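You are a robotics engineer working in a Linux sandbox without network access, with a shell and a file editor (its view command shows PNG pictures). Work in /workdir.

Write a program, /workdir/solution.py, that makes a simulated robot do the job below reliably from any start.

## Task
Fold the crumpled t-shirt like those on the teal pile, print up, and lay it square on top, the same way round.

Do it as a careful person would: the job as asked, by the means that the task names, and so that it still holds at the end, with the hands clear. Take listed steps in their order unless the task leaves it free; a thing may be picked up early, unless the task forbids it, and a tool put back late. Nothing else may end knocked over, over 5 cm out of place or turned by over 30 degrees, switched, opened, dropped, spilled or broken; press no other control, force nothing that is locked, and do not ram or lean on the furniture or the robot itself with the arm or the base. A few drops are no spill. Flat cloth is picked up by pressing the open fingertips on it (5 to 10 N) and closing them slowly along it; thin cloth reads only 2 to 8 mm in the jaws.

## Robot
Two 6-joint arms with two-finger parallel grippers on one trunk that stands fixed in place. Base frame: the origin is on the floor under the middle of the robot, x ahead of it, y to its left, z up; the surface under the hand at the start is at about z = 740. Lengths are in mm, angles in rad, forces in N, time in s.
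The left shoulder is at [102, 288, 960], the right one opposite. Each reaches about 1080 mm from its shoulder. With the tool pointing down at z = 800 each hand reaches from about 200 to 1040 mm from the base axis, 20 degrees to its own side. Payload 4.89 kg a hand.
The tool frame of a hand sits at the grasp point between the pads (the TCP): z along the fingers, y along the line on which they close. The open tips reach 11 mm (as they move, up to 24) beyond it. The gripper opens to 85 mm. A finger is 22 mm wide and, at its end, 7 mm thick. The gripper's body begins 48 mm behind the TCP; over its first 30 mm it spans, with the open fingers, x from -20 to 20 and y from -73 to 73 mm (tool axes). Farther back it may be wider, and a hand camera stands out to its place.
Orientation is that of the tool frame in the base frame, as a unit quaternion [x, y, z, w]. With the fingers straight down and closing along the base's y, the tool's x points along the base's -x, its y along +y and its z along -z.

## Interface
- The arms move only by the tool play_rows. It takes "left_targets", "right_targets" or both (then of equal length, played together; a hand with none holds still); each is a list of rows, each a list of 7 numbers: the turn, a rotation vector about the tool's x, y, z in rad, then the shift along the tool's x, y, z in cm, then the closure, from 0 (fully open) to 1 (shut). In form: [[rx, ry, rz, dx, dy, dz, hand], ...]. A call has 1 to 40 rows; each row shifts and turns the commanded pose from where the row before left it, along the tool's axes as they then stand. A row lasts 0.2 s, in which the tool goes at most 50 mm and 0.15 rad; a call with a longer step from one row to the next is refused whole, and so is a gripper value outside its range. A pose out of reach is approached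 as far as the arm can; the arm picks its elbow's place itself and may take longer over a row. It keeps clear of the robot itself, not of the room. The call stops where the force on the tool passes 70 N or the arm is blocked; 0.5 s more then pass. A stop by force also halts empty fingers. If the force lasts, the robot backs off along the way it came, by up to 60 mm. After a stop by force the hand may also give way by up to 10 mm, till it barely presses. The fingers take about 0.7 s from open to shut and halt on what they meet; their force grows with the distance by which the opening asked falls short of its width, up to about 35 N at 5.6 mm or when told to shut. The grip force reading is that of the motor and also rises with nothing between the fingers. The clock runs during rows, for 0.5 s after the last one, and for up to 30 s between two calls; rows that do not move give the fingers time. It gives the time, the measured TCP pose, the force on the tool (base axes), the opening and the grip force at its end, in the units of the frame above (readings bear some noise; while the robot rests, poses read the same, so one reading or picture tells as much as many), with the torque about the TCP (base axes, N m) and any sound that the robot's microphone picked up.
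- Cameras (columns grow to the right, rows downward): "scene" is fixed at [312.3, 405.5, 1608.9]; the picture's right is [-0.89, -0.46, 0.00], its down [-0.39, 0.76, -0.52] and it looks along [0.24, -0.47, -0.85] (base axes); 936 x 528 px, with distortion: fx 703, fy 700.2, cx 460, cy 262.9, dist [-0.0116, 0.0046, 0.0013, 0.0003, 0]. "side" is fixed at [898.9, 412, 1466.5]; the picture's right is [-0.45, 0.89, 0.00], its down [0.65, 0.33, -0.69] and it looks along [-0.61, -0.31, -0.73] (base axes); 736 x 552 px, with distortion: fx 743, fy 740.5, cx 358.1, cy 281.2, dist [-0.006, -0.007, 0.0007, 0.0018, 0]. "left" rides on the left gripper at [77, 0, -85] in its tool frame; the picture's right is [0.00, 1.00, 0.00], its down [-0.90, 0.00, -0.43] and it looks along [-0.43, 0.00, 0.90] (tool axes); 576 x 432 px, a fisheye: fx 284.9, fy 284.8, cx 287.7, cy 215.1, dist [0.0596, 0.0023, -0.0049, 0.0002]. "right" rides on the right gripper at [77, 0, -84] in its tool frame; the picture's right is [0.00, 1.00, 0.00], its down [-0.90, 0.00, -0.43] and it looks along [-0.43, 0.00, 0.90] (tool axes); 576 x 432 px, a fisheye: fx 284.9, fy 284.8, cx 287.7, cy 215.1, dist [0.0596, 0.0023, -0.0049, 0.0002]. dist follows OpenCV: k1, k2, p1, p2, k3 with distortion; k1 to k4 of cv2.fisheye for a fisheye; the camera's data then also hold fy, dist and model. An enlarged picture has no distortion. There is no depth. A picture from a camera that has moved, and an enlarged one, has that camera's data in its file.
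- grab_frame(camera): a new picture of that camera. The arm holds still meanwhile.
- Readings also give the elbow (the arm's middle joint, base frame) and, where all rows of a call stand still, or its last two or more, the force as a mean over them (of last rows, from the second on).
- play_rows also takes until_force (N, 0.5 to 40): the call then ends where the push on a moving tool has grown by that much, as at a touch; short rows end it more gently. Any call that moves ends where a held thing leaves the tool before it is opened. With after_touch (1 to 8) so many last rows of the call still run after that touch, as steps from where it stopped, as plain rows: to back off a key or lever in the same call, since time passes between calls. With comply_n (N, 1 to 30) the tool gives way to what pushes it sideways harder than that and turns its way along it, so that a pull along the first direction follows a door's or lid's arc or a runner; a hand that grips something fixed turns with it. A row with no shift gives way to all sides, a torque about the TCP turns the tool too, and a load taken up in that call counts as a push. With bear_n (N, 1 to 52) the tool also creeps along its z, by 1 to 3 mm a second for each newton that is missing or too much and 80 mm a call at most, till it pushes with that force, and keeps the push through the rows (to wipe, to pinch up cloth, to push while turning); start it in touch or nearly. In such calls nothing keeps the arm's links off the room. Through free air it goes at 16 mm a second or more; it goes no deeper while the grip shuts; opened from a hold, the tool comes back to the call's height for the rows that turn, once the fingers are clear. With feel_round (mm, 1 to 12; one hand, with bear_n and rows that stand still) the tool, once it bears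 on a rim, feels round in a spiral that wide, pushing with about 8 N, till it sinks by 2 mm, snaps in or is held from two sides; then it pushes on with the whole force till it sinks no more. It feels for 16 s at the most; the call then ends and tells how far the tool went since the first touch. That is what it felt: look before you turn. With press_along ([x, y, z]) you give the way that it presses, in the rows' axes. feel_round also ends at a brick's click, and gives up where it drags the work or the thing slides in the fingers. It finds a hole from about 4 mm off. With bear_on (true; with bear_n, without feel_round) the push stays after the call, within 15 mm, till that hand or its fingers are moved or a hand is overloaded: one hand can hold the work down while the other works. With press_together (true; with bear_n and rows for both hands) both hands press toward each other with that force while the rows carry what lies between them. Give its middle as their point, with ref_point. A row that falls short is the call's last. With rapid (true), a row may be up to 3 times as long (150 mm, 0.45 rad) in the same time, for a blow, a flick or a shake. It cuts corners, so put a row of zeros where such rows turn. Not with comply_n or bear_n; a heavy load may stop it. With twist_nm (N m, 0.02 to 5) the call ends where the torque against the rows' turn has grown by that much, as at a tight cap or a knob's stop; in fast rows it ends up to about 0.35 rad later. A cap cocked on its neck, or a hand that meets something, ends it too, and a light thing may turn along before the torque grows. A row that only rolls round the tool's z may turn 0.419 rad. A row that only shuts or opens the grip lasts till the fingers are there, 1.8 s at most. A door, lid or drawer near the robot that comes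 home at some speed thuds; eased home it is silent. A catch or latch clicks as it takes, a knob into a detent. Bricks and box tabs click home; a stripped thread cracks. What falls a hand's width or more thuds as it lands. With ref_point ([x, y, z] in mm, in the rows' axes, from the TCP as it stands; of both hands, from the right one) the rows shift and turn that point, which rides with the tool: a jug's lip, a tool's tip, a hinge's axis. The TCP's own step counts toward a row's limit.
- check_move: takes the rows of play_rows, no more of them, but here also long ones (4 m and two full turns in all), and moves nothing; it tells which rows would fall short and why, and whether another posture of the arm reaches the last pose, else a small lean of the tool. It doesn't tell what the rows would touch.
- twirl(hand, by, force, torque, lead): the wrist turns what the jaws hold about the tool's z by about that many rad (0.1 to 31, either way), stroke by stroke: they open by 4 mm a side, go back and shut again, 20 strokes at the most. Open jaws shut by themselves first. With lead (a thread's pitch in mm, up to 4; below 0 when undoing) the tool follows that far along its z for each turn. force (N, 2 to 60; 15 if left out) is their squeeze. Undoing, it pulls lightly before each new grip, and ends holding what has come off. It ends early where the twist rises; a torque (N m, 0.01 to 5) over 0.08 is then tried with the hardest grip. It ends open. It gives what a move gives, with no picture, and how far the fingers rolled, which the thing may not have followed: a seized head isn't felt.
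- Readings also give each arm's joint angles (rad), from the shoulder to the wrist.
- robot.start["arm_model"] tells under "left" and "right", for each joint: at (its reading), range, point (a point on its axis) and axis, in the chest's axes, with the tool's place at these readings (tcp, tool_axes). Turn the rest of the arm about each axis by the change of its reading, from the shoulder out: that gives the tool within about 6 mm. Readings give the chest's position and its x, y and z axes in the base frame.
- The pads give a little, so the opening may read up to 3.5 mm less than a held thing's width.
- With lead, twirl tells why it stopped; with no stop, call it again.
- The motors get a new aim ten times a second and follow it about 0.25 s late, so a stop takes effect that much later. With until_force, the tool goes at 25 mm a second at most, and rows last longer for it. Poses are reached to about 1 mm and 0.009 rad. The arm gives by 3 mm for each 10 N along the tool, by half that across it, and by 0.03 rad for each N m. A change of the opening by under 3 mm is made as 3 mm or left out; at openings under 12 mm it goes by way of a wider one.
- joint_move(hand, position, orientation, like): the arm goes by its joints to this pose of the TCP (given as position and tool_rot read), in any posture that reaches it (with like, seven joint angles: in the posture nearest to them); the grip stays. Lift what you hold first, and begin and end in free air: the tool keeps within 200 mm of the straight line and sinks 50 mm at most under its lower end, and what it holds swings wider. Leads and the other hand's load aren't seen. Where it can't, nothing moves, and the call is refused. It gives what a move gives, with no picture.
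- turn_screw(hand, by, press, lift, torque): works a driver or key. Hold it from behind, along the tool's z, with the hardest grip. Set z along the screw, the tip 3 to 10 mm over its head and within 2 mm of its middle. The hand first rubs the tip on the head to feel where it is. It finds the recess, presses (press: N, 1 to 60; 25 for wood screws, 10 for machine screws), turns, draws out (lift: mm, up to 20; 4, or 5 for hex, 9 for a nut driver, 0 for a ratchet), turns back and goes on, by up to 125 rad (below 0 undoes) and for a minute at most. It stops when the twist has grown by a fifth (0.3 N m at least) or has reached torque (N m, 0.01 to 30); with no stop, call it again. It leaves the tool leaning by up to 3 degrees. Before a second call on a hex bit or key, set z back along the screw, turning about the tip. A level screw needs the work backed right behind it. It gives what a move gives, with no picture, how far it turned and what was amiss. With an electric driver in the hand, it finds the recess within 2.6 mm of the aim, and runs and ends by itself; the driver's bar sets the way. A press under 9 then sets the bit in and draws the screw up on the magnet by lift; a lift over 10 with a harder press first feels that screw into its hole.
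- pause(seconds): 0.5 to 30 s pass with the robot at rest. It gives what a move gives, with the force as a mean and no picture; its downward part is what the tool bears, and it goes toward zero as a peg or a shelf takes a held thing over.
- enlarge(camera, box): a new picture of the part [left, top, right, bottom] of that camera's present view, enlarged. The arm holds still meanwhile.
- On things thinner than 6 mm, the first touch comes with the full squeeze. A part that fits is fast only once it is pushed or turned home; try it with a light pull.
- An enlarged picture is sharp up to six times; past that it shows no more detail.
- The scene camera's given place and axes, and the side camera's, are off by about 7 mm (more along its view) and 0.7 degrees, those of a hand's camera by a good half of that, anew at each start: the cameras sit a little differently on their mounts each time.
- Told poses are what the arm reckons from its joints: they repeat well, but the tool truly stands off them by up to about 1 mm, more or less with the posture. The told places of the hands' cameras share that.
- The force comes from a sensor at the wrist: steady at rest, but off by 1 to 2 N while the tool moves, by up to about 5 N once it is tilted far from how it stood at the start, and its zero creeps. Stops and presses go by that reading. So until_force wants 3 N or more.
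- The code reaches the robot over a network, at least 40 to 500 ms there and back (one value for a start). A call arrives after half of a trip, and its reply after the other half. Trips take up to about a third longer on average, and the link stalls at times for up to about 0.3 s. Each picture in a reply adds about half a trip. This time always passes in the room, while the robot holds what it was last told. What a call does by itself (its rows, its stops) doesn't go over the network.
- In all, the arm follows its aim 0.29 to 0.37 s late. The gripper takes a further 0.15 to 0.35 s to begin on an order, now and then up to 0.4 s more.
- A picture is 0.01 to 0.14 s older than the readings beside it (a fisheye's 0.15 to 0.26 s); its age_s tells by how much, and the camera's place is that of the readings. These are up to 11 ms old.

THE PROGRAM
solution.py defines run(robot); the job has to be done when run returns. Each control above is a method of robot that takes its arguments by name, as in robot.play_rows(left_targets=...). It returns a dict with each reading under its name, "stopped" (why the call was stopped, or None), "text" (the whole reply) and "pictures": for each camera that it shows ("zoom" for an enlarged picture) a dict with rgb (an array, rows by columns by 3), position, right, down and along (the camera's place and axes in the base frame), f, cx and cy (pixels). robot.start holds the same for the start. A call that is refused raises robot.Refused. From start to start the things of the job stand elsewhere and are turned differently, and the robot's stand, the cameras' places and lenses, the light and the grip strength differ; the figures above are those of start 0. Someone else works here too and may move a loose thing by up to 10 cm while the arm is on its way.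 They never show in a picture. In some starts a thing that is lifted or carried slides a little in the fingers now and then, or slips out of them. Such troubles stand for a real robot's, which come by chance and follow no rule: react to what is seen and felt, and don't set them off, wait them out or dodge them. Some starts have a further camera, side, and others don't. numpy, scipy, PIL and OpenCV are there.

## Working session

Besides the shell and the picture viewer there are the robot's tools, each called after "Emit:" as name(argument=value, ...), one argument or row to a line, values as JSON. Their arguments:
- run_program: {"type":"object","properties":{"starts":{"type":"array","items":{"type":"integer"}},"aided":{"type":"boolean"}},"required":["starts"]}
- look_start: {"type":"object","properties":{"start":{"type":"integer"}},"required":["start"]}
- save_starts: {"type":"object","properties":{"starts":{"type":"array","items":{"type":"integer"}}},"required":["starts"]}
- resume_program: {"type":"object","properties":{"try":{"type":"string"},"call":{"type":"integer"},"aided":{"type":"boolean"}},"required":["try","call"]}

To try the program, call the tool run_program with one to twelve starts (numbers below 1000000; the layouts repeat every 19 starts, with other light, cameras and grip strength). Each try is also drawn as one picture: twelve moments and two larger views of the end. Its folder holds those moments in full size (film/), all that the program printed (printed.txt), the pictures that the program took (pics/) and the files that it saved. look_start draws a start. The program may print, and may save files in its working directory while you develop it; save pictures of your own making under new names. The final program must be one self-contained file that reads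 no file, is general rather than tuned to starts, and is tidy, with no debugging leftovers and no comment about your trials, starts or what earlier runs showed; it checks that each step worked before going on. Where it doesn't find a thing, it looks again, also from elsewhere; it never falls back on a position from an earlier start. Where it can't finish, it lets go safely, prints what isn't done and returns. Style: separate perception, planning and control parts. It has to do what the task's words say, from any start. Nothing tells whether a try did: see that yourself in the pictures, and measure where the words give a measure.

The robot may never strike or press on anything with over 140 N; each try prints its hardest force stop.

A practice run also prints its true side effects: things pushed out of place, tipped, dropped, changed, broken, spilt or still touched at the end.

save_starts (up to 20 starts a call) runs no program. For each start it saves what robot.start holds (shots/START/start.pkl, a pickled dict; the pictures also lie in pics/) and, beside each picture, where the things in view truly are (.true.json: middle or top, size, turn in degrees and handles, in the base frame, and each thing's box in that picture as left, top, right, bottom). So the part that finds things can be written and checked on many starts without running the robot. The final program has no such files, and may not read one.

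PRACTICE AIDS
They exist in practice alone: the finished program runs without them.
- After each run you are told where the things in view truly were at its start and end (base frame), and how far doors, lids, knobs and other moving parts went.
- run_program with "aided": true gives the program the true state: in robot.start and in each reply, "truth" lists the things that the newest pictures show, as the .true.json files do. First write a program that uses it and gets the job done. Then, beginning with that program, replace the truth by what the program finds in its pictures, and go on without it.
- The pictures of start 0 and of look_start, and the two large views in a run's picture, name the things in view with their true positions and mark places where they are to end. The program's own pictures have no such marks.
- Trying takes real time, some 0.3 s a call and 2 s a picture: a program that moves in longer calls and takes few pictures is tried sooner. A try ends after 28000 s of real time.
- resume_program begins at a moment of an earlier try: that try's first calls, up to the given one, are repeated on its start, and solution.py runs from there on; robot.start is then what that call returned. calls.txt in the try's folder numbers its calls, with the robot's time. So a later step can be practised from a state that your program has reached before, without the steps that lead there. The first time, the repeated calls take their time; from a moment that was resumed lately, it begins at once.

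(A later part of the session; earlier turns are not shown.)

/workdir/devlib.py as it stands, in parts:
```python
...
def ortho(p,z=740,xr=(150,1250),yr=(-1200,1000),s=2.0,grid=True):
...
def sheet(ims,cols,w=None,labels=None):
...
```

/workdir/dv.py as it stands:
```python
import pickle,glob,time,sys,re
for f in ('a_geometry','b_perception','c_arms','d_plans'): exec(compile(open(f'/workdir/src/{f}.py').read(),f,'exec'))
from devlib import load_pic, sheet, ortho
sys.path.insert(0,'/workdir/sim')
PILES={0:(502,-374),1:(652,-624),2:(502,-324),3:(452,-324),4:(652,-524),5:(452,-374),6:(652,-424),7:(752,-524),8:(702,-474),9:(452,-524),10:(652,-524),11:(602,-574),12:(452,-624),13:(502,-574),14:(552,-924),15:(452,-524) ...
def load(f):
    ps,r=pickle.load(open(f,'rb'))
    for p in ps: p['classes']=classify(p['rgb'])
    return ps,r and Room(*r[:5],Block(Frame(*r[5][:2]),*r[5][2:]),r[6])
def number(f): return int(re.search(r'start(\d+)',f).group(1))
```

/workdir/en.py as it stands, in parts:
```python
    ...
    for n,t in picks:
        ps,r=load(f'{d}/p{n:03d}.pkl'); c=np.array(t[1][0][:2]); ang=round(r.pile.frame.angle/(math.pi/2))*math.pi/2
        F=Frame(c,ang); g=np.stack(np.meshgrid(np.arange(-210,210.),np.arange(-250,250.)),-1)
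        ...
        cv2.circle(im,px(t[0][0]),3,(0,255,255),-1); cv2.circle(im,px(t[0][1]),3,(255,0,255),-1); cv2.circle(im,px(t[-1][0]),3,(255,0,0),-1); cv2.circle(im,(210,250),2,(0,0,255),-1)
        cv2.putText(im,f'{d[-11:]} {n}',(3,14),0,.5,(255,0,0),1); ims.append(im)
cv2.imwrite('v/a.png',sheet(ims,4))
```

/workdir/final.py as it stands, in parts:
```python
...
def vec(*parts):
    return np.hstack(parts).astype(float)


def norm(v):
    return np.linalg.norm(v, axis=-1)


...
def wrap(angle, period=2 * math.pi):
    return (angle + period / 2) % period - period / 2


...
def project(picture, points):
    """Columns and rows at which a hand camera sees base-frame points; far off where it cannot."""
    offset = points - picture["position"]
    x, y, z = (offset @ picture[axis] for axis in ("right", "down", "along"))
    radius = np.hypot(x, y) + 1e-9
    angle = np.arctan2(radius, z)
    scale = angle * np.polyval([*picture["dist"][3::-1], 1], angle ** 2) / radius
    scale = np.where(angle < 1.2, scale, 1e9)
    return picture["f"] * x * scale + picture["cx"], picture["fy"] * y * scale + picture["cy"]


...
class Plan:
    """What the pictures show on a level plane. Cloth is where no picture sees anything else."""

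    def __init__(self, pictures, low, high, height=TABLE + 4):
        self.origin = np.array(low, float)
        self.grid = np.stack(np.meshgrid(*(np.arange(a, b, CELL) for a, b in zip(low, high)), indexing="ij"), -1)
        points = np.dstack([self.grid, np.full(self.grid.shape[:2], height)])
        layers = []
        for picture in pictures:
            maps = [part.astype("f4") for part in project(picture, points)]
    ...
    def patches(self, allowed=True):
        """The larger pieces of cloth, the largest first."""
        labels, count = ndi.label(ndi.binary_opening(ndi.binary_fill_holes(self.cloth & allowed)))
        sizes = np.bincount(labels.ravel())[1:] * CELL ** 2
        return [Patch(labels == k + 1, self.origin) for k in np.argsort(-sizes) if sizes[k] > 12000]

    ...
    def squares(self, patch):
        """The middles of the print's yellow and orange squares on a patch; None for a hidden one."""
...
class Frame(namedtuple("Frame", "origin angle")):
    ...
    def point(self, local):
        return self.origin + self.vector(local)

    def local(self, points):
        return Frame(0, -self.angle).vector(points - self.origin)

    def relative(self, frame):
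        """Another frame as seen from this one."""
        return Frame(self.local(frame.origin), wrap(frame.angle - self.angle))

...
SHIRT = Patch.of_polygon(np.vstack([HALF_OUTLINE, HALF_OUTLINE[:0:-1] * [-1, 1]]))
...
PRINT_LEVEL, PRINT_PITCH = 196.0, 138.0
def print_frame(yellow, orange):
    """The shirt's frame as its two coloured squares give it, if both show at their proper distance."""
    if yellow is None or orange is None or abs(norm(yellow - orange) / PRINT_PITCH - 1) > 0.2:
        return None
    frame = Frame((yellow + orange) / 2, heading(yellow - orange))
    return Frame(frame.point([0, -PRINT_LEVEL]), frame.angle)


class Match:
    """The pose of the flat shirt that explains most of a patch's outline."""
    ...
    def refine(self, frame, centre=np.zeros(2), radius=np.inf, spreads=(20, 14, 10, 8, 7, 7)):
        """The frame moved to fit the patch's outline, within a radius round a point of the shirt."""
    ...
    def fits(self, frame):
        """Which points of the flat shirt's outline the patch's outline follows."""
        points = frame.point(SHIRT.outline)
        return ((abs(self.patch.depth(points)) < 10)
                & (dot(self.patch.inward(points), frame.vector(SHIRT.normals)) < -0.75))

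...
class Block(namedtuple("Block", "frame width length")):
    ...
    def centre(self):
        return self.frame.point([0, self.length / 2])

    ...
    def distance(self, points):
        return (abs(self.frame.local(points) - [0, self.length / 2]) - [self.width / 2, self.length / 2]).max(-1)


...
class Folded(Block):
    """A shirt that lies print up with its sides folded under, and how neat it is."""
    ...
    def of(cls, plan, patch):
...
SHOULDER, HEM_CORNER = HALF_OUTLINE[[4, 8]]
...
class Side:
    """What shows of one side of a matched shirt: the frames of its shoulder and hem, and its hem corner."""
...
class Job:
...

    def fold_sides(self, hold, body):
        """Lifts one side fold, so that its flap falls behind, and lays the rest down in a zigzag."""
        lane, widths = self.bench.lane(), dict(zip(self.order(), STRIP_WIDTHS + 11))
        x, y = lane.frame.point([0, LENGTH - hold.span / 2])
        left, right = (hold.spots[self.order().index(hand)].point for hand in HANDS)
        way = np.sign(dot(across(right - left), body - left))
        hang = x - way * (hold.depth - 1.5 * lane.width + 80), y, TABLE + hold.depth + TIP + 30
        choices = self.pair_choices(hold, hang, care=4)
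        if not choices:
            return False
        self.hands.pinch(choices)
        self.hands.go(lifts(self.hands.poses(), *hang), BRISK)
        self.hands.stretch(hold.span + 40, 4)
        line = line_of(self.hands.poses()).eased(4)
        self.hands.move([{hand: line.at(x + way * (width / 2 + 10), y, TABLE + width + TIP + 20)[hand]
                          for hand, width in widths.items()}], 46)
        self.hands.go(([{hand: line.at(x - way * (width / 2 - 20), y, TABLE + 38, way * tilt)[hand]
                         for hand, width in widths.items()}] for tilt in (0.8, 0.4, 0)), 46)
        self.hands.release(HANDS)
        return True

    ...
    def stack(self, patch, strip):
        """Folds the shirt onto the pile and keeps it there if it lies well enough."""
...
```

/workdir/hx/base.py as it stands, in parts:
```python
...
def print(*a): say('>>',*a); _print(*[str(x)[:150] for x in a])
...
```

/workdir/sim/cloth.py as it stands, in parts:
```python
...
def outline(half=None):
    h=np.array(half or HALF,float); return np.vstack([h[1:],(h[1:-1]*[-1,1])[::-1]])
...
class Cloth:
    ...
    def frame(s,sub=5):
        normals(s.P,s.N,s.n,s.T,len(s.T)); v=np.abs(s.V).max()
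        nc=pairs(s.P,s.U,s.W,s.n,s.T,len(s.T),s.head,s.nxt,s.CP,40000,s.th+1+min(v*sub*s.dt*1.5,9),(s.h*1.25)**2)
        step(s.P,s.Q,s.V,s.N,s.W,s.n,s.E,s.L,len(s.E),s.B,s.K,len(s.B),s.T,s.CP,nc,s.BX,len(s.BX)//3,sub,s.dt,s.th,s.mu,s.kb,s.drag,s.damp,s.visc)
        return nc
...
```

View /workdir/v/a.png

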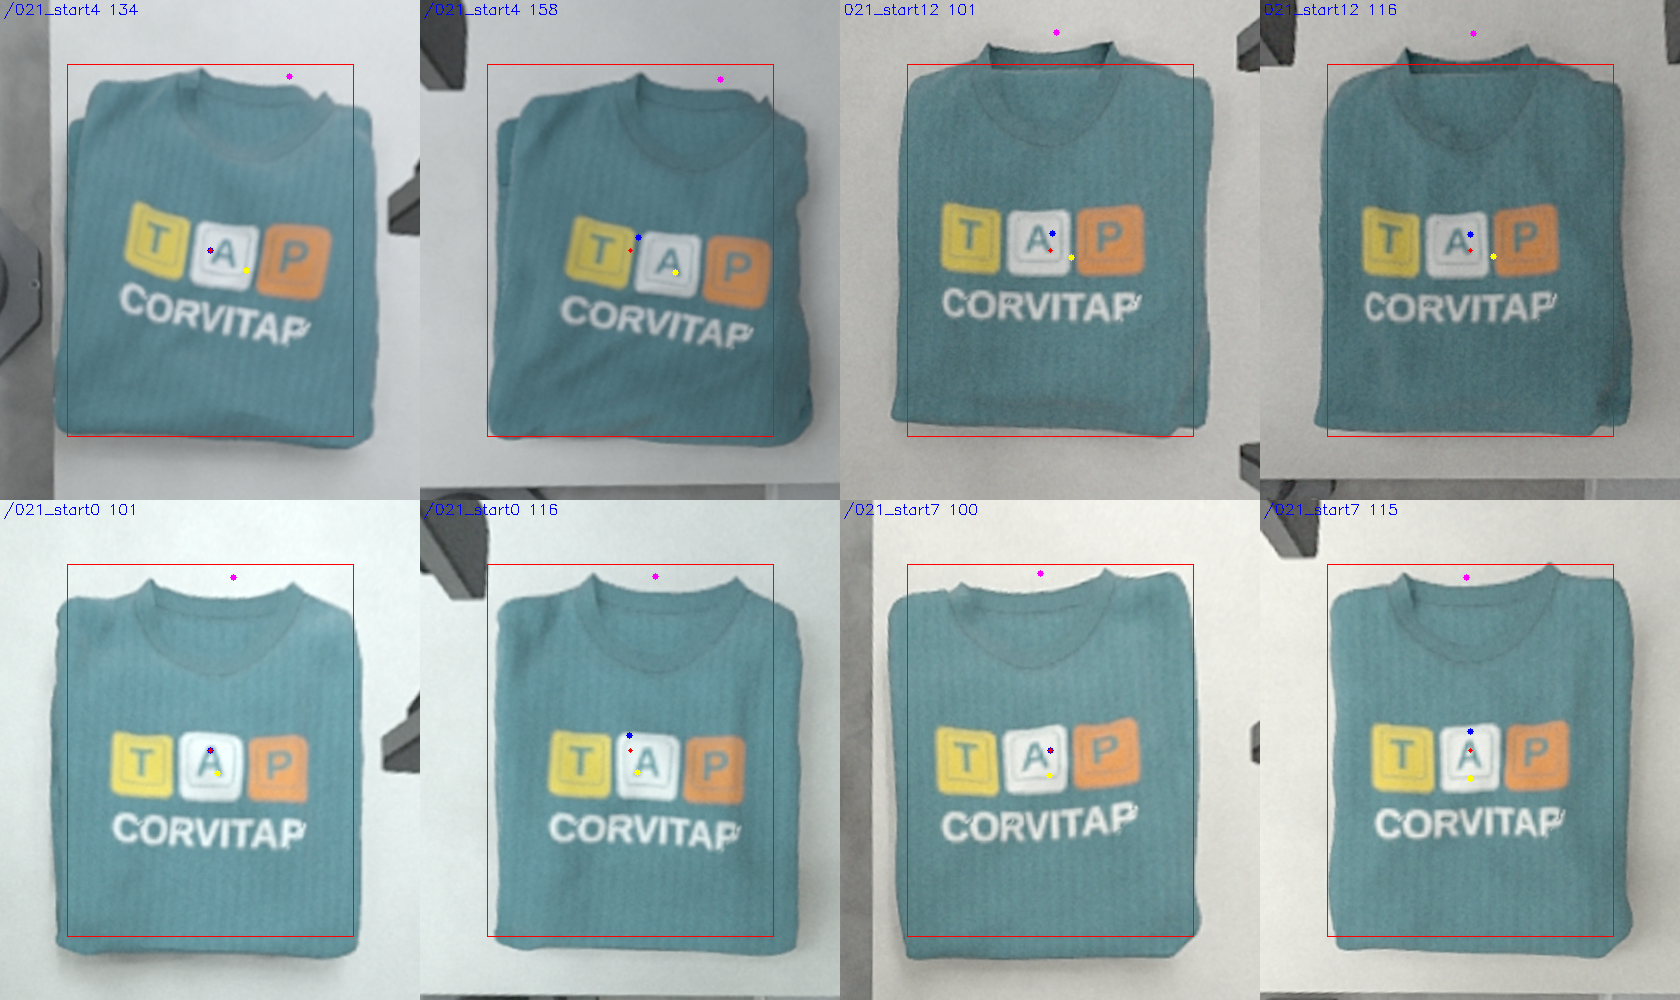

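```bash
cd /workdir && for s in 4 12 0 7; do echo == $s; awk '/DO turn_pile/{n++} n==1' runs/021_start$s/log.txt | grep -E "truth|^pile|roll|STACK" | grep -v DO | sed -E 's/real [0-9]+ clk [0-9.]+//; s/, /,/g; s/\.0\b//g; s/stack\///' | cut -c1-190; done; python3 - <<'EOF'
import json,glob
print(json.load(open(glob.glob('/workdir/shots/12/pics/*scene.true.json')[0])))
EOF
```

```text
== 4
   truth [[[572,337,748],[597,636,742]],[[561,-208,769],None],[[563,-192,749],None]]
   truth [[[572,337,748],[597,636,742]],[[561,-208,769],None]]
pile [ 554. -211.] 179.8 moved [ 8. -6.]
#122 roll/pinch n7   l[694,276,790] F[-1,-0.3,0.8] gap 48 gf 0.1 r[416,272,793] F[-0.3,-0.3,-0.2] gap 48.4 gf 0
#123 roll/pinch n2   l[698,276,769] F[-0.5,-0.4,0.4] gap 48 gf 0.1 r[420,273,768] F[-0.9,-0.3,0.4] gap 48.4 gf 0.1
#124 roll/pinch n3   l[698,277,769] F[0,1.6,8.2] gap 7.2 gf 17.4 r[421,274,768] F[-0.7,0.6,6.6] gap 4 gf 8.6
#126 roll n2   l[698,277,791] F[-0.7,0.3,0] gap 6.8 gf 17.1 r[420,274,788] F[-1,0,-0.9] gap 3.2 gf 24.8
#127 roll/stretch n1   l[702,276,790] F[-0.9,-0.5,0.2] gap 6.8 gf 17.4 r[415,273,788] F[-0.2,-0.4,-0.8] gap 3.2 gf 25.2
#128 roll n18   l[701,-360,822] F[-0.9,3.4,1] gap 6.4 gf 16.1 r[424,-374,827] F[-0.6,1,0.5] gap 3.2 gf 24.6
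#129 roll n1   l[702,-360,820] F[-0.5,2.1,-0.2] gap 29.6 gf 0 r[424,-374,827] F[-0.6,0.6,0.4] gap 30 gf 0.1
#130 roll n5   l[702,-401,890] F[-0.4,2.3,-1.3] gap 29.6 gf 0.1 r[425,-414,898] F[-0.6,0.7,-0.6] gap 30 gf 0
   truth [[[597,-228,789],[640,-34,781]],[[561,-208,769],None],[[563,-192,749],None]]
   truth [[[597,-228,789],[640,-34,781]],[[561,-208,769],None]]
STACK 1.06 print [-16. -19.] -2 box [-167. -184.] [157. 195.] pile [276. 354.] jut [3,7,10]
== 12
   truth [[[537,280,749],[520,586,743]],[[510,-287,769],None],[[512,-271,749],None]]
pile [ 510. -290.] 180.1 moved [1. 0.]
#90 roll/pinch n6   l[392,202,790] F[0.1,-0.6,0.2] gap 48.4 gf 0.1 r[653,192,789] F[0.6,0.3,0.3] gap 48 gf 0.1
#91 roll/pinch n2   l[394,199,767] F[0.2,-0.4,-0.5] gap 48.4 gf 0 r[653,193,768] F[-0.1,-0.3,1.8] gap 48.4 gf 0
#92 roll/pinch n3   l[394,198,766] F[-1.8,-0.8,6.8] gap 3.6 gf 22.9 r[654,194,768] F[-0.8,-1,8] gap 4 gf 22.5
#93 roll n2   l[394,199,789] F[0.6,-0.2,-0.8] gap 3.6 gf 23.1 r[653,194,788] F[-0.2,0.3,0.9] gap 3.6 gf 22.7
#94 roll/stretch n1   l[389,199,789] F[0.3,-0.3,-0.7] gap 3.6 gf 23 r[658,193,789] F[-0.7,0.1,0.3] gap 3.6 gf 22.7
#95 roll n18   l[374,-446,819] F[0.5,0.3,0.2] gap 3.6 gf 22.3 r[647,-460,820] F[-0.7,1.8,1.9] gap 4 gf 22.7
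#96 roll n1   l[375,-446,819] F[-0.4,0,0.7] gap 29.5 gf 0 r[647,-459,820] F[-0.2,-0.1,1.8] gap 29.5 gf 0
#97 roll n3   l[375,-446,889] F[-0.4,-0.2,-0.2] gap 29.5 gf 0.1 r[647,-459,891] F[-0.2,0.8,0.9] gap 30 gf 0
   truth [[[531,-295,791],[517,-70,749]],[[510,-288,769],None],[[512,-271,749],None]]
STACK 1.44 print [ 11. -28.] 0.3 box [-163. -217.] [156. 185.] pile [282. 356.] jut [6,3,11]
== 0
   truth [[[531,378,747],[541,681,742]],[[535,-172,769],None],[[535,-157,749],None]]
   truth [[[531,378,747],[541,681,742]],[[535,-172,769],None]]
pile [ 526. -186.] -179.5 moved [10.  0.]
#90 roll/pinch n7   l[659,314,792] F[0.6,0.4,-0.1] gap 48.1 gf 0.1 r[403,308,788] F[0.5,0.5,-0.3] gap 48.1 gf 0.1
#91 roll/pinch n2   l[659,314,769] F[0.3,-0.4,1.1] gap 48.1 gf 0.1 r[402,310,769] F[0.1,0.2,0.6] gap 48.1 gf 0.1
#92 roll/pinch n3   l[658,313,768] F[0.7,0.1,6.9] gap 6.1 gf 15 r[403,310,768] F[0.2,1.4,7] gap 2.9 gf 34.9
#93 roll n2   l[658,314,790] F[-0.1,0,-1] gap 5.1 gf 34.5 r[403,310,789] F[0.5,0.4,-0.6] gap 2.9 gf 34.4
#94 roll/stretch n1   l[663,314,790] F[-0.1,0,-0.5] gap 5.1 gf 34.9 r[398,310,790] F[1,0.8,-0.6] gap 2.9 gf 35.4
#95 roll n18   l[667,-338,818] F[0.1,1.6,2.3] gap 5.1 gf 34.7 r[406,-350,815] F[0.3,2,2.2] gap 2.9 gf 34.6
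#96 roll n1   l[667,-338,817] F[0,-0.8,2] gap 30 gf 0 r[406,-351,814] F[0.3,0.3,0.1] gap 29.6 gf 0
#97 roll n5   l[668,-378,886] F[0.8,-0.3,-0.1] gap 30 gf 0.2 r[407,-391,884] F[0.8,0.4,-0.5] gap 29.6 gf 0
   truth [[[542,-195,789],[558,1,783]],[[535,-172,769],None],[[535,-157,749],None]]
   truth [[[542,-195,789],[558,1,783]],[[535,-172,769],None]]
STACK 0.74 print [  1. -14.] -1.1 box [-154. -191.] [162. 193.] pile [284. 355.] jut [0,3,3]
== 7
   truth [[[678,335,747],[669,630,742]],[[688,-231,769],None],[[688,-213,749],None]]
   truth [[[678,335,747],[669,630,742]],[[688,-231,769],None]]
pile [ 685. -243.] 181.2 moved [4. 8.]
#89 roll/pinch n7   l[541,267,793] F[1.6,0.5,-0.6] gap 48.4 gf 0.2 r[792,268,796] F[0,0.2,-0.5] gap 48.1 gf 0
#90 roll/pinch n2   l[543,265,769] F[1.1,0.7,-0.1] gap 48.4 gf 0.1 r[794,267,769] F[-0.1,0.8,1.8] gap 48.1 gf 0.2
#91 roll/pinch n3   l[548,265,767] F[1,1,9.4] gap 5.2 gf 24.8 r[796,268,770] F[-1.3,1.9,8.3] gap 3.5 gf 15.1
#92 roll n2   l[548,265,787] F[1.8,0.7,-0.9] gap 4.9 gf 23.8 r[797,267,789] F[-0.1,0,-0.7] gap 3.5 gf 14.1
#93 roll/stretch n1   l[544,266,787] F[2.1,0.5,-0.5] gap 4.9 gf 24 r[802,267,789] F[-0.5,0.6,-0.9] gap 3.5 gf 14.7
#94 roll n19   l[562,-400,823] F[0.6,0.7,1.6] gap 4.9 gf 23.9 r[818,-402,825] F[-0.2,1.2,-0.3] gap 3.5 gf 14.4
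#95 roll n1   l[562,-400,823] F[0,-0.5,0.6] gap 29.9 gf 0.1 r[818,-402,825] F[0.2,0.3,-0.3] gap 29.6 gf 0.1
#96 roll n5   l[562,-441,892] F[0.5,-1.1,-0.2] gap 29.9 gf 0 r[818,-442,894] F[0,0.2,-0.4] gap 29.6 gf 0
   truth [[[687,-256,791],[678,-54,781]],[[688,-231,769],None],[[688,-213,749],None]]
   truth [[[687,-256,791],[678,-54,781]],[[688,-231,769],None]]
STACK 0.79 print [ 13. -21.] 0.5 box [-147. -191.] [160. 198.] pile [285. 354.] jut [3,2,5]
{'time_s': 0.0, 'things': [{'name': 'teal t-shirt', 'centre': [535.0, -89.0, 781.0], 'corners': [[392.0, -61.0, 752.0], [532.0, -203.0, 769.0], [675.0, -77.0, 742.0], [541.0, 31.0, 751.0]], 'top_z': 881.0, 'own_corners': [[395.0, -59.0, 742.0], [533.0, -71.0, 741.0], [457.0, -174.0, 743.0], [458.0, -17.0, 741.0]], 'lies_open': 0.13, 'neck': [675.0, -84.0, 749.0], 'box': [374, 212, 531, 397]}, {'name': 'folded teal t-shirt', 'centre': [452.0, -624.0, 769.0], 'size': [286.0, 372.0, 20.0], 'yaw': -89.0, 'tilt': 0, 'foot_top_z': [760.0, 779.0], 'box': [686, 149, 933, 385]}, {'name': 'folded teal t-shirt', 'centre': [469.0, -619.0, 749.0], 'size': [286.0, 372.0, 20.0], 'yaw': -91.0, 'tilt': 0, 'foot_top_z': [736.0, 762.0], 'box': [680, 174, 785, 384]}]}
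```

```bash
cd /workdir && export OMP_NUM_THREADS=1 && cat > st.py <<'EOF'
"""st.py dir... : every strip seen, with the measured frame"""
from dv import *
import ast
ims=[]
for d in sys.argv[1:]:
    L=open(d+'/log.txt').read().split('\n')
    for i,l in enumerate(L):
        if not l.startswith('folded'): continue
        n=int(re.match(r'#(\d+)',L[i-1]).group(1)); ps,room=load(f'{d}/p{n:03d}.pkl')
        plan=Plan(ps,(room.front-12,room.right),(room.back,room.left)); patch=plan.patches(room.pile.distance(plan.grid)>30)[0]
        f=Folded.of(plan,patch); pf=print_frame(*plan.squares(patch))
        t=next((ast.literal_eval(x[9:]) for x in L[i:i+14] if x.startswith('   truth')),None)
        print(d[-11:],n,'w',round(f.width),'l',round(f.length),'print in strip',f.frame.local(pf.point([0,PRINT_LEVEL])).round(),round(math.degrees(f.frame.relative(pf).angle),1),'true neck',t and t[0][1] and f.frame.local(np.array(t[0][1][:2])).round(),'mean',t and f.frame.local(np.array(t[0][0][:2])).round())
        g=np.stack(np.meshgrid(np.arange(-200,200.,1.25),np.arange(-50,720.,1.25)),-1); W=f.frame.point(g*[-1,1])
        k=np.argmin([norm(p['position'][:2]-f.centre()) for p in ps])
        u,v=project(ps[k],np.dstack([W,np.full(W.shape[:2],744.)]))
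        im=cv2.remap(np.ascontiguousarray(ps[k]['rgb'][:,:,::-1]),u.astype('f4'),v.astype('f4'),cv2.INTER_CUBIC); im=(255*(im/255.)**.6).astype('u1')
        px=lambda q:tuple(int(x) for x in (f.frame.local(np.array(q[:2]))*[-1,1]+[200,50])/1.25)
        for q in patch.outline: cv2.circle(im,px(q),0,(0,0,255),-1)
        if t and t[0][1]: cv2.circle(im,px(t[0][1]),3,(255,0,255),-1)
        cv2.putText(im,f'{d[-11:]} {n}',(3,14),0,.5,(255,0,0),1); ims.append(im)
cv2.imwrite('v/a.png',sheet(ims,min(len(ims),6)))
EOF
python3 st.py runs/021_start{4,12,0,7,14,16}
```

```text
/021_start4 98 w 300 l 655 print in strip [ 16. 178.] -8.1 true neck [-43.   1.] mean [-14. 300.]
021_start12 66 w 293 l 648 print in strip [ 14. 177.] -1.6 true neck [ 14. -27.] mean [-11. 278.]
/021_start0 66 w 281 l 660 print in strip [  1. 181.] -0.3 true neck [-18.  -7.] mean [ -3. 296.]
/021_start7 65 w 280 l 667 print in strip [ 11. 177.] 2.1 true neck [5. 1.] mean [  1. 296.]
021_start14 106 w 290 l 667 print in strip [-27. 193.] 1.5 true neck [-12.  15.] mean [ -3. 320.]
021_start16 108 w 298 l 666 print in strip [-46. 195.] 9.7 true neck [-16. 538.] mean [ 26. 798.]
```

View /workdir/v/a.png

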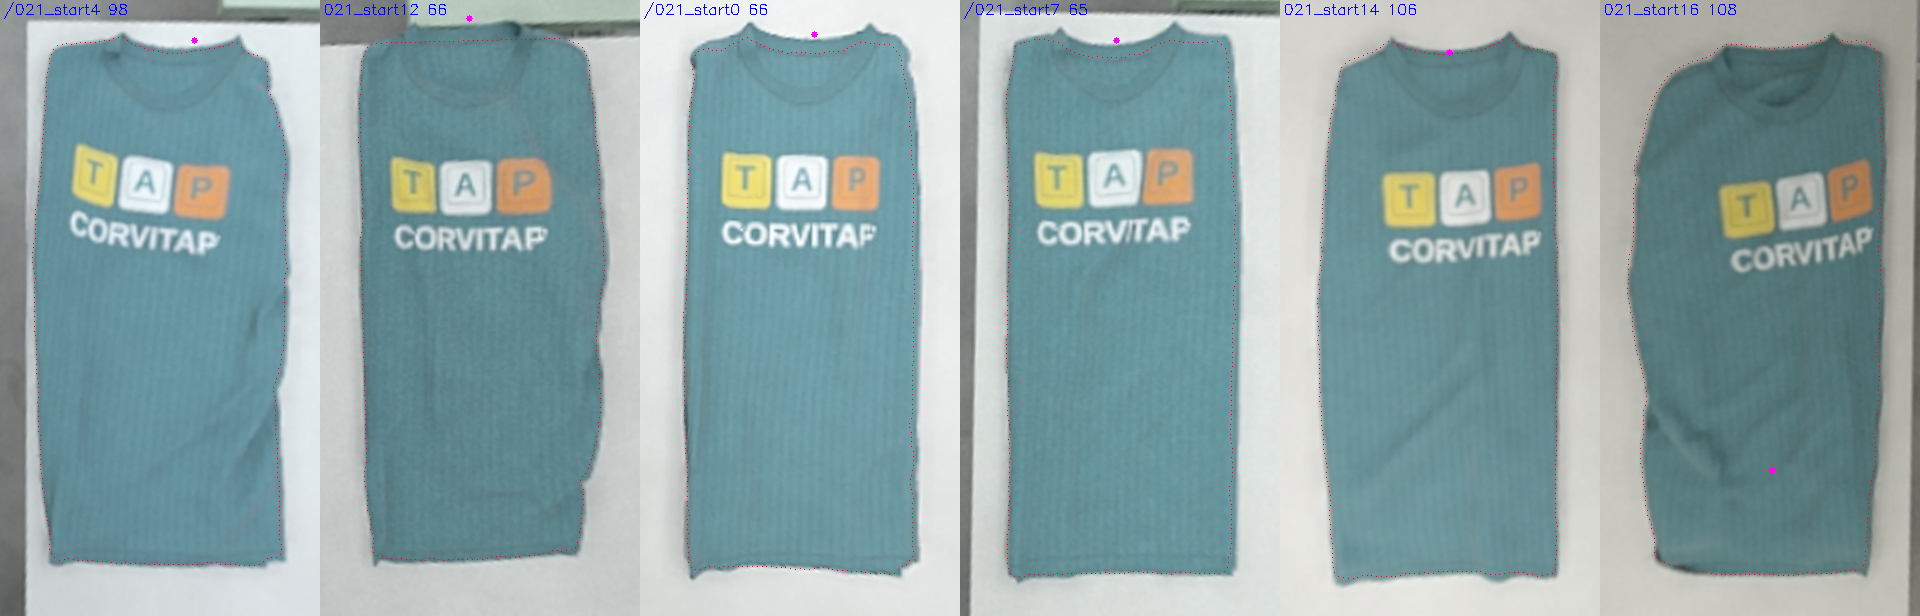

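```bash
cd /workdir && export OMP_NUM_THREADS=1 && cat > fl.py <<'EOF'
"""fl.py dir... : the flat shirt before each fold_sides, with the pinch points"""
from dv import *
ims=[]
for d in sys.argv[1:]:
    L=open(d+'/log.txt').read().split('\n')
    for i,l in enumerate(L):
        if l!='DO fold_sides' or 'pinch' not in L[i+1]: continue
        n=int(next(re.match(r'#(\d+)',x).group(1) for x in L[i::-1] if 'pictures' in x)); ps,room=load(f'{d}/p{n:03d}.pkl')
        plan=Plan(ps,(room.front-12,room.right),(room.back,room.left)); patch=plan.patches(room.pile.distance(plan.grid)>30)[0]
        c=patch.centre; s=1.6; xr=(c[0]-400,c[0]+400); yr=(c[1]-430,c[1]+430)
        im=np.mean([ortho(p,744,xr,yr,s,False) for p in ps[:1]],0); im=np.ascontiguousarray((255*(im/255.)**.6).astype('u1'))
        px=lambda q:(int((yr[1]-q[1])/s),int((xr[1]-q[0])/s))
        m=Match(patch,plan.squares(patch))
        for q in m.frame.point(SHIRT.outline): cv2.circle(im,px(q),0,(0,0,255),-1)
        for q in re.findall(r'[lr]\[(-?\d+), (-?\d+),',L[i+3]): cv2.circle(im,px([int(v) for v in q]),4,(255,0,255),-1)
        cv2.putText(im,f'{d[-11:]} {n}',(3,14),0,.5,(255,0,0),1); ims.append(im)
        for x in L[i+3:i+11]:
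            if 'fold_sides' in x and 'release' not in x: print(re.sub(r'real \d+ clk \S+|stopped in row|fold_sides/?|\.0\b| gf \S+','',x).replace(', ',',')[:130])
        print()
cv2.imwrite('v/a.png',sheet(ims,3))
EOF
python3 fl.py runs/021_start{4,12,0,7,14,16}
```

```text
#89 pinch n3   l[600,326,767] F[-0.8,-0.2,7.5] gap 3.2 r[610,-226,766] F[-1.8,1.1,7.1] gap 3.6
#90  n7   l[424,573,1291] F[-0.6,-0.7,-0.9] gap 3.2 r[423,23,1289] F[-0.7,-0.1,-0.7] gap 3.6
#91 stretch n4   4 (right hand): the force on the tool changed by as muc l[424,611,1291] F[-0.8,-3.5,-0.9] gap 3.2 r[424,-15,1289]
#92  n8   l[725,611,1087] F[-0.4,-2.5,-0.6] gap 3.2 r[716,-11,1070] F[-0.4,3.4,-0.2] gap 3.6
#93  n10   l[432,609,777] F[0.2,-1.3,0.2] gap 3.2 r[442,-13,778] F[0.2,1.7,0] gap 3.6

#56 pinch n3   l[619,287,766] F[0.3,-1.2,6.3] gap 3.6 r[637,-312,766] F[0.6,0,6.8] gap 2.9
#58  n7   l[387,503,1290] F[0.2,-1.1,-0.9] gap 3.6 r[390,-97,1291] F[0,0.7,-0.3] gap 1.9
#59 stretch n2   2 (left hand): the force on the tool changed by as much l[387,525,1289] F[0.1,-3.1,-1.4] gap 3.6 r[390,-119,1290]
#60  n8   l[688,525,1087] F[0,-3.6,-1.1] gap 3.6 r[678,-119,1068] F[0.3,3.7,0.4] gap 1.9
#61  n10   l[395,525,777] F[0.4,-3.3,0.4] gap 3.6 r[404,-117,778] F[0.2,3.7,0.3] gap 1.9

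#57 pinch n3   l[591,486,766] F[1.3,-0.1,6.9] gap 3.2 r[620,-102,766] F[0.1,0.7,8] gap 4
#58  n7   l[387,615,1290] F[0,-0.3,-1.3] gap 2.9 r[389,26,1292] F[0.2,0.9,-0.8] gap 3.6
#59 stretch n3   3 (left hand): the force on the tool changed by as much l[388,634,1290] F[0.1,-3.1,-1] gap 2.9 r[388,6,1292] F[0.
#60  n8   l[687,634,1087] F[-0.2,-3.1,-1.2] gap 2.9 r[680,8,1070] F[0.1,3.1,-0.7] gap 3.6
#61  n10   l[395,634,778] F[0.8,-2.8,-0.2] gap 2.9 r[404,7,778] F[0.6,3.1,0.7] gap 3.6

#56 pinch n3   l[677,356,767] F[-1.7,-0.1,8.8] gap 3.5 r[673,-243,767] F[1,0.2,6] gap 4.1
#57  n7   l[525,580,1288] F[0.1,-0.5,-1.6] gap 3.5 r[527,-18,1289] F[0,0.3,-0.9] gap 4.1
#58 stretch n2   2 (left hand): the force on the tool changed by as much l[526,600,1289] F[-0.2,-3,-1.1] gap 3.5 r[527,-39,1289] F
#59  n8   l[827,600,1087] F[-0.2,-3,-1] gap 3.5 r[818,-38,1071] F[-0.3,2.7,-0.1] gap 4.1
#60  n10   l[536,602,777] F[2.3,-2.5,-0.8] gap 3.2 r[544,-37,776] F[0.5,3.8,-0.6] gap 3.5

#97 pinch n3   l[696,-138,767] F[0.7,-1.7,5.5] gap 3.1 r[622,-720,766] F[-0.9,0.3,5.8] gap 3.1
#98  n7   l[388,-168,1289] F[-0.4,-1.2,-0.2] gap 3.1 r[386,-752,1289] F[-0.4,0,0] gap 3.1
#99 stretch n3   3 (right hand): the force on the tool changed by as muc l[388,-145,1290] F[-0.1,-3.4,-0.6] gap 3.1 r[386,-776,128
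#100  n8   l[679,-145,1071] F[-0.3,-2.7,-0.3] gap 3.1 r[688,-775,1087] F[-0.1,3.2,-0.7] gap 3.1
#101  n10   l[404,-147,777] F[-2.1,-2,1.4] gap 3.1 r[395,-776,778] F[-1.2,3.6,1.8] gap 3.1

#99 pinch n3   l[661,58,766] F[-1,-0.6,7.6] gap 3.5 r[655,-525,766] F[-0.4,0.7,7.1] gap 3.5
#100  n7   l[480,-93,1288] F[0.1,-0.4,-1.1] gap 3.5 r[481,-671,1291] F[0.2,0.5,-0.6] gap 3.2
#101 stretch n3   3 (left hand): the force on the tool changed by as much l[480,-60,1288] F[0.1,-2.9,-0.8] gap 3.5 r[481,-704,1290
#102  n8   l[774,-62,1070] F[-0.2,-2.4,-0.6] gap 3.5 r[782,-705,1087] F[0.1,3.1,-0.8] gap 3.2
#103  n10   l[498,-63,778] F[-0.2,-4.1,1.5] gap 3.5 r[488,-703,780] F[0.9,-0.1,-1.1] gap 3.2
```

View /workdir/v/a.png

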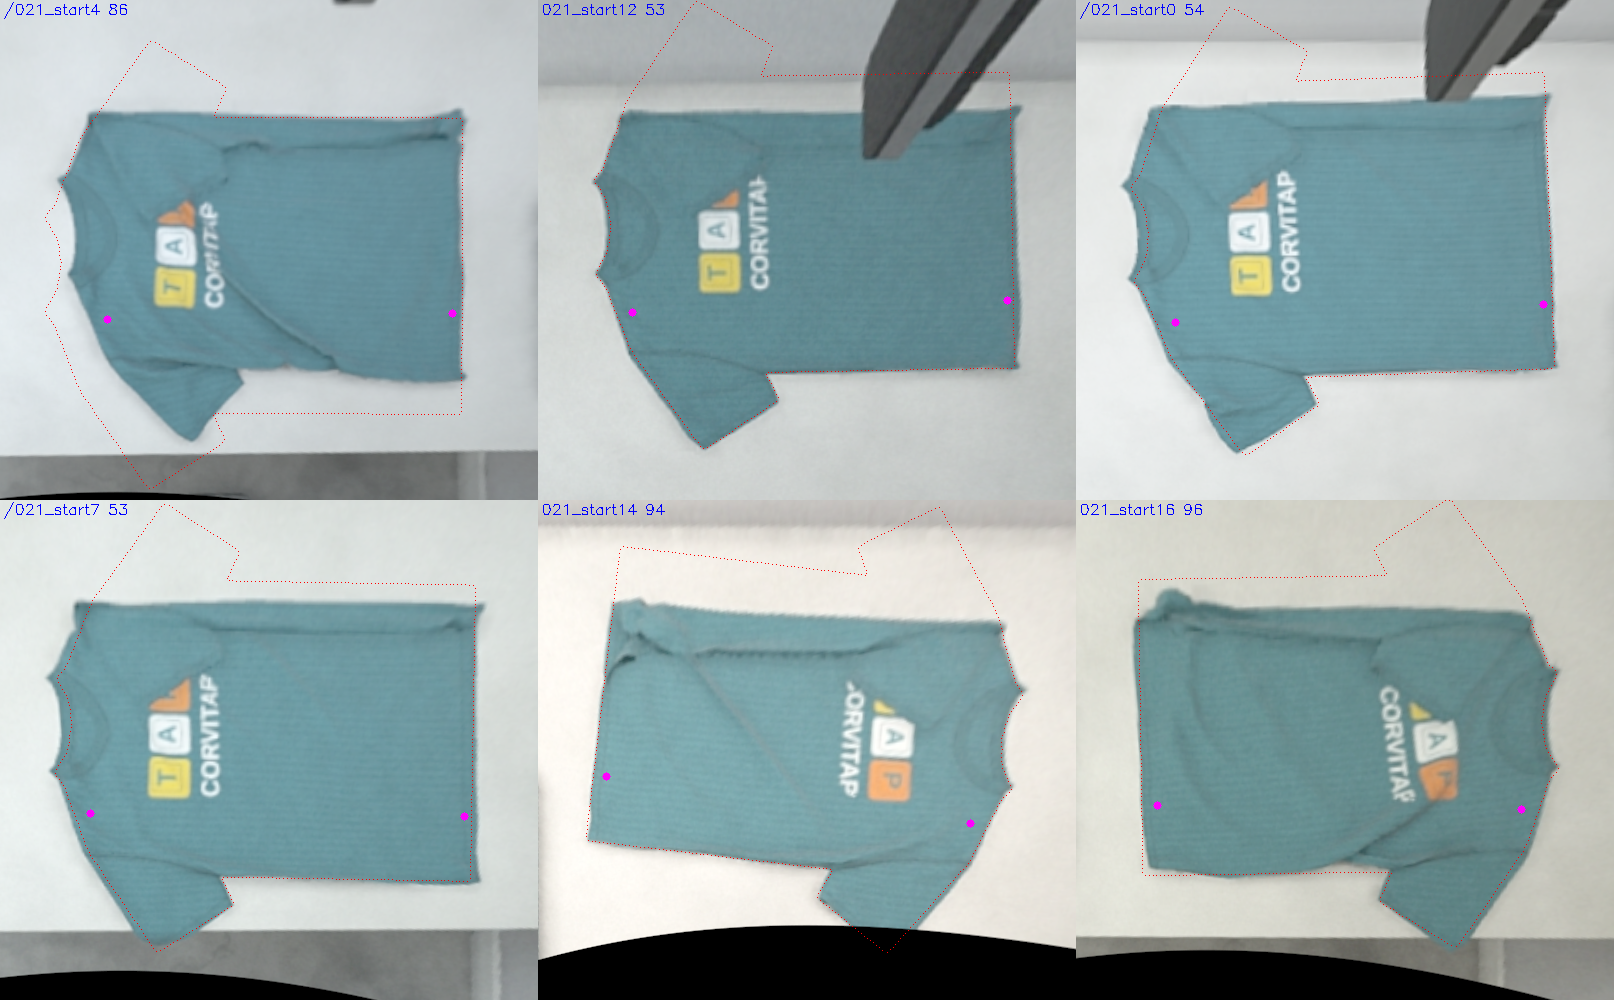

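```bash
cd /workdir && export OMP_NUM_THREADS=1 && cat > sq.py <<'EOF'
"""sq.py dir... : every look at the loose shirt, with the next pinch points"""
from dv import *
ims=[]; S=float(__import__('os').environ.get('S',3)); C=int(__import__('os').environ.get('C',6))
for d in sys.argv[1:]:
    d,*rg=d.split(':'); L=open(d+'/log.txt').read().split('\n')
    for i,l in enumerate(L):
        if "pictures ('left', 'right')" not in l or i<8: continue
        n=int(re.match(r'#(\d+)',l).group(1))
        if n<14 or rg and not int(rg[0])<=n<=int(rg[1]): continue
        ps,room=load(f'{d}/p{n:03d}.pkl')
        plan=Plan(ps,(room.front-12,room.right),(room.back,room.left)); pp=plan.patches(room.pile.distance(plan.grid)>30)
        c=pp[0].centre if pp else room.pile.centre(); xr=(c[0]-400,c[0]+400); yr=(c[1]-460,c[1]+460)
        k=np.argmin([norm(p['position'][:2]-c) for p in ps])
        im=ortho(ps[k],744,xr,yr,S,False); im=np.ascontiguousarray((255*(im/255.)**.6).astype('u1'))
        px=lambda q:(int((yr[1]-q[1])/S),int((xr[1]-q[0])/S))
        nx=next((x for x in L[i:i+16] if 'pinch n3' in x),'')
        for q in re.findall(r'[lr]\[(-?\d+), (-?\d+),',nx): cv2.circle(im,px([int(v) for v in q]),3,(255,0,255),-1)
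        cv2.putText(im,f'{d[-7:]} {n}',(3,14),0,.45,(255,0,0),1); ims.append(im)
cv2.imwrite('v/a.png',sheet(ims,min(C,len(ims))))
EOF
python3 sq.py runs/021_start{14,16,4}; for s in 4 12 0 14 16 7; do tail -8 runs/021_start$s/log.txt | grep -o "real [0-9]* clk [0-9.]*" | tail -1; done; stat -c '%y %n' runs/021_start*/film.png
```

```text
real 2340 clk 298.8
real 1330 clk 237.9
real 1397 clk 223.9
real 1959 clk 263.6
real 3123 clk 360.1
real 1547 clk 232.2
1970-01-01 00:00:00.000000000 +0000 runs/021_start0/film.png
1970-01-01 00:00:00.000000000 +0000 runs/021_start12/film.png
1970-01-01 00:00:00.000000000 +0000 runs/021_start14/film.png
1970-01-01 00:00:00.000000000 +0000 runs/021_start16/film.png
1970-01-01 00:00:00.000000000 +0000 runs/021_start4/film.png
1970-01-01 00:00:00.000000000 +0000 runs/021_start7/film.png
```

View /workdir/v/a.png

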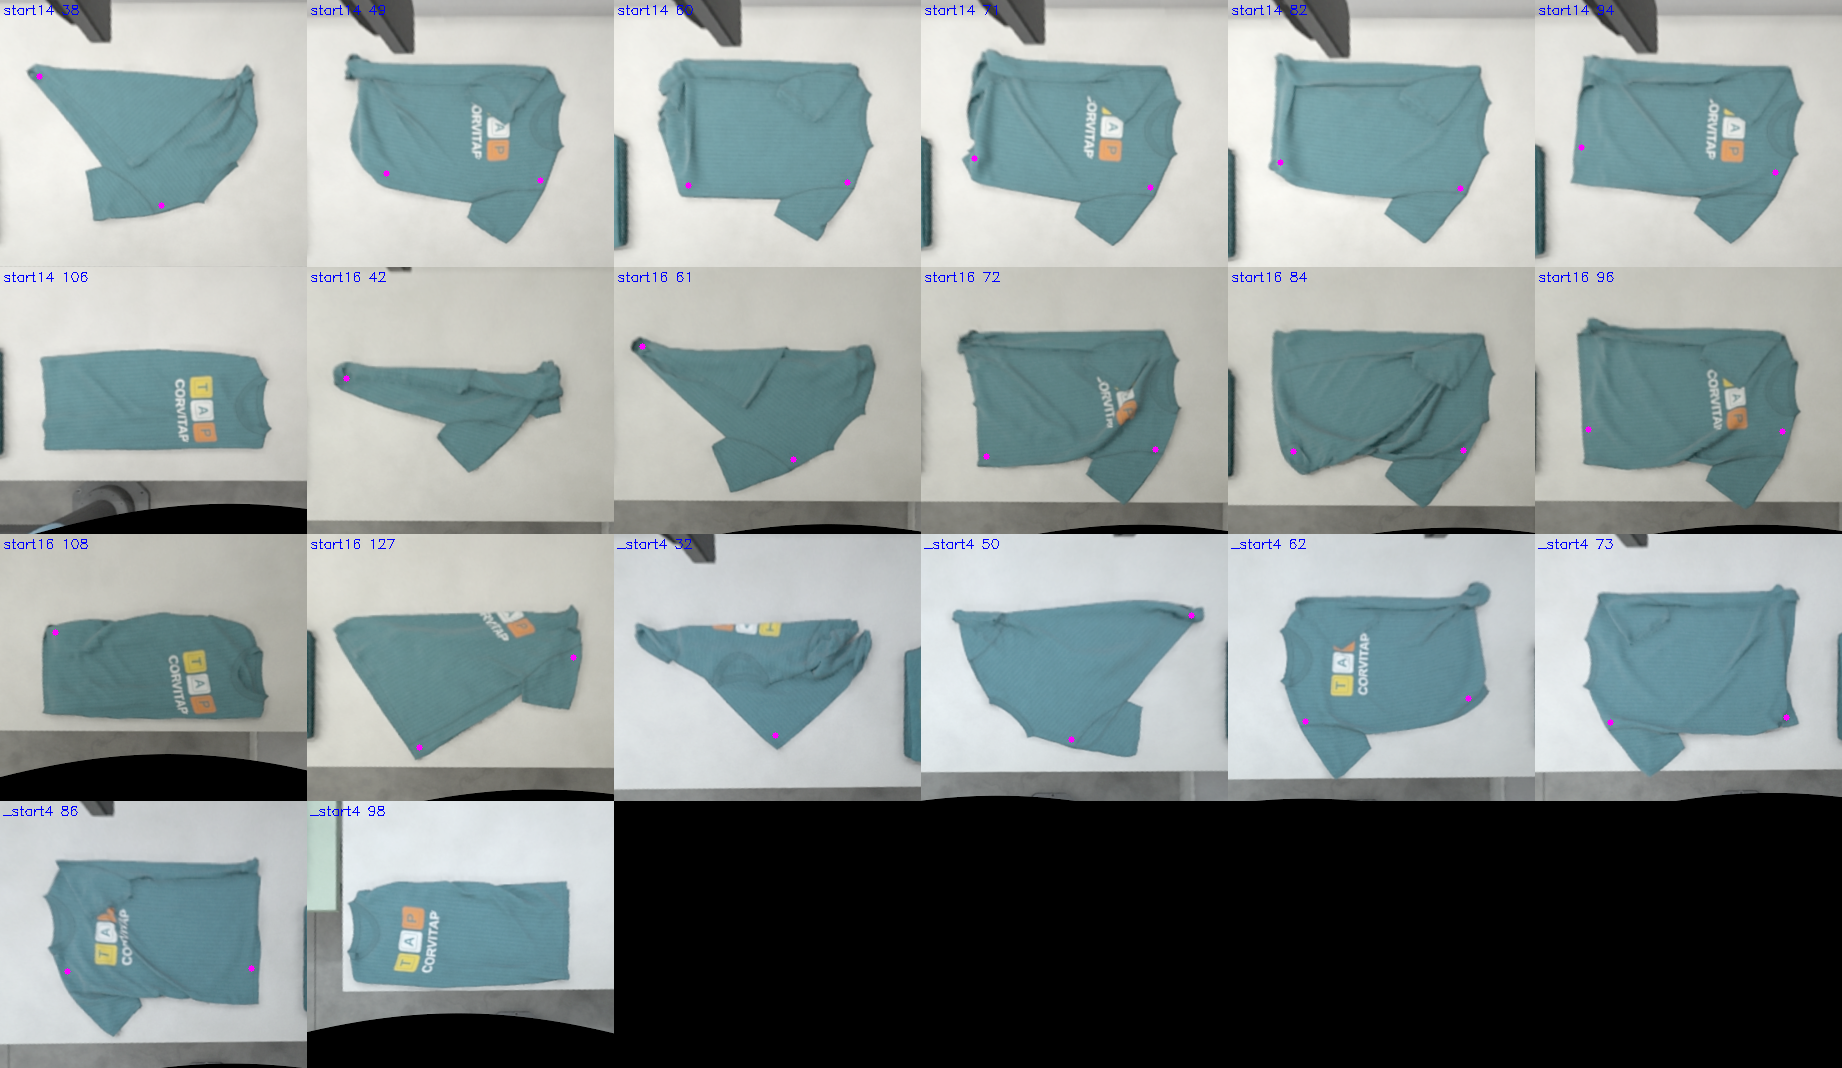

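```bash
cd /workdir && export OMP_NUM_THREADS=1 && cat > fm.py <<'EOF'
"""fm.py dir... : flatness measures of the looks that allow a side fold"""
from dv import *
from multiprocessing import Pool
def job(a):
    d,n,nxt=a; ps,room=load(f'{d}/p{n:03d}.pkl')
    plan=Plan(ps,(room.front-12,room.right),(room.back,room.left)); pp=plan.patches(room.pile.distance(plan.grid)>30)
    if not pp or pp[0].area<230e3: return
    patch=pp[0]; sq=plan.squares(patch); m=Match(patch,sq); o=[]
    for s in (Side(m,1),Side(m,-1)):
        if not (s.shoulder and s.hem): continue
        f=s.shoulder; k=int(s.sign<0)
        dh=f.local(s.hem.point(HEM_CORNER*[s.sign,1]))*[s.sign,1]-HEM_CORNER
        w=m.refine(f,vec(200*s.sign,330),400); near=SHIRT.outline[:,0]*s.sign>60
        seam=near&(SHIRT.outline[:,1]>290)
        pr=(w.local(sq[k])*[s.sign,1]-[69,196]).round() if sq[k] is not None else None
        o.append(f'{d[-11:]} {n} up {int(m.print_up)} a{patch.area/1e3:.0f} s{s.sign} hem {dh.round()} ang {math.degrees(wrap(s.hem.angle-f.angle))*s.sign:.1f} fit {m.fits(w)[near].mean():.2f} seam {m.fits(w)[seam].mean():.2f} print {pr} | {nxt}')
    return '\n'.join(o)
A=[]
for d in sys.argv[1:]:
    L=open(d+'/log.txt').read().split('\n')
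    for i,l in enumerate(L):
        if "pictures ('left', 'right')" in l and i>12:
            nx=next((x for x in L[i+1:i+22] if x.startswith('folded')),'') if 'DO fold_sides' in L[i+1:i+4] else ''
            A.append((d,int(re.match(r'#(\d+)',l).group(1)),re.sub(r'folded \[.*\] \S+','',nx)))
with Pool(2) as p: print('\n'.join(x for x in p.map(job,A) if x))
EOF
python3 fm.py runs/02[01]_start* 2>&1 | tail -40
```

```text
/020_start0 43 up 0 a255 s1 hem [-107.  -10.] ang 18.8 fit 0.48 seam 0.09 print None | 
/020_start0 55 up 1 a281 s1 hem [-18.   4.] ang 1.7 fit 1.00 seam 1.00 print [ 4. -1.] |  w 269 l 655 off -12 jut 9 box 0.94
020_start12 44 up 0 a252 s1 hem [-66. -10.] ang 11.1 fit 0.66 seam 0.51 print None | 
020_start12 56 up 1 a289 s1 hem [-13.   7.] ang 0.8 fit 1.00 seam 1.00 print [4. 2.] |  w 272 l 671 off -5 jut 3 box 0.95
/020_start4 56 up 1 a274 s1 hem [-39.   5.] ang 8.7 fit 0.91 seam 0.88 print [5. 6.] |  w 269 l 671 off -11 jut 7 box 0.93
/021_start0 43 up 0 a269 s1 hem [-67.   1.] ang 7.8 fit 0.81 seam 0.96 print None | 
/021_start0 54 up 1 a287 s1 hem [-9. -2.] ang -0.3 fit 1.00 seam 1.00 print [ 8. -3.] |  w 281 l 660 off -2 jut 8 box 0.93 flaw 0.47
021_start12 42 up 0 a277 s1 hem [-46.   2.] ang 4.1 fit 0.88 seam 1.00 print None | 
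021_start12 53 up 1 a282 s1 hem [-19.   9.] ang 0.8 fit 1.00 seam 1.00 print [5. 3.] |  w 293 l 648 off -7 jut 10 box 0.93 flaw 0.62
021_start14 60 up 0 a254 s-1 hem [  9. -85.] ang -7.7 fit 0.76 seam 0.51 print None | 
021_start14 82 up 0 a259 s-1 hem [-37.  -8.] ang 7.9 fit 0.76 seam 0.52 print None | 
021_start14 94 up 1 a268 s-1 hem [-21.  -0.] ang 0.8 fit 1.00 seam 1.00 print [16.  3.] |  w 290 l 667 off -19 jut 9 box 0.92 flaw 1.43
021_start16 72 up 1 a252 s-1 hem [  4. -59.] ang -3.0 fit 0.70 seam 0.48 print [ 15. -32.] | 
021_start16 96 up 1 a278 s-1 hem [-25.  -1.] ang 3.5 fit 0.83 seam 0.75 print [23.  3.] |  w 298 l 666 off -35 jut 16 box 0.89 flaw 2.73
/021_start4 73 up 0 a263 s1 hem [-12. -41.] ang 10.9 fit 0.75 seam 0.52 print None | 
/021_start4 86 up 1 a260 s1 hem [ 44. -55.] ang -6.7 fit 0.58 seam 0.60 print [ 40. -19.] |  w 300 l 655 off -2 jut 9 box 0.91 flaw 1.06
/021_start7 42 up 0 a280 s1 hem [-65.  16.] ang 7.8 fit 0.77 seam 0.98 print None | 
/021_start7 53 up 1 a292 s1 hem [-12.   8.] ang 1.6 fit 0.95 seam 1.00 print [11. -9.] |  w 280 l 667 off 14 jut 6 box 0.95 flaw 1.04
```

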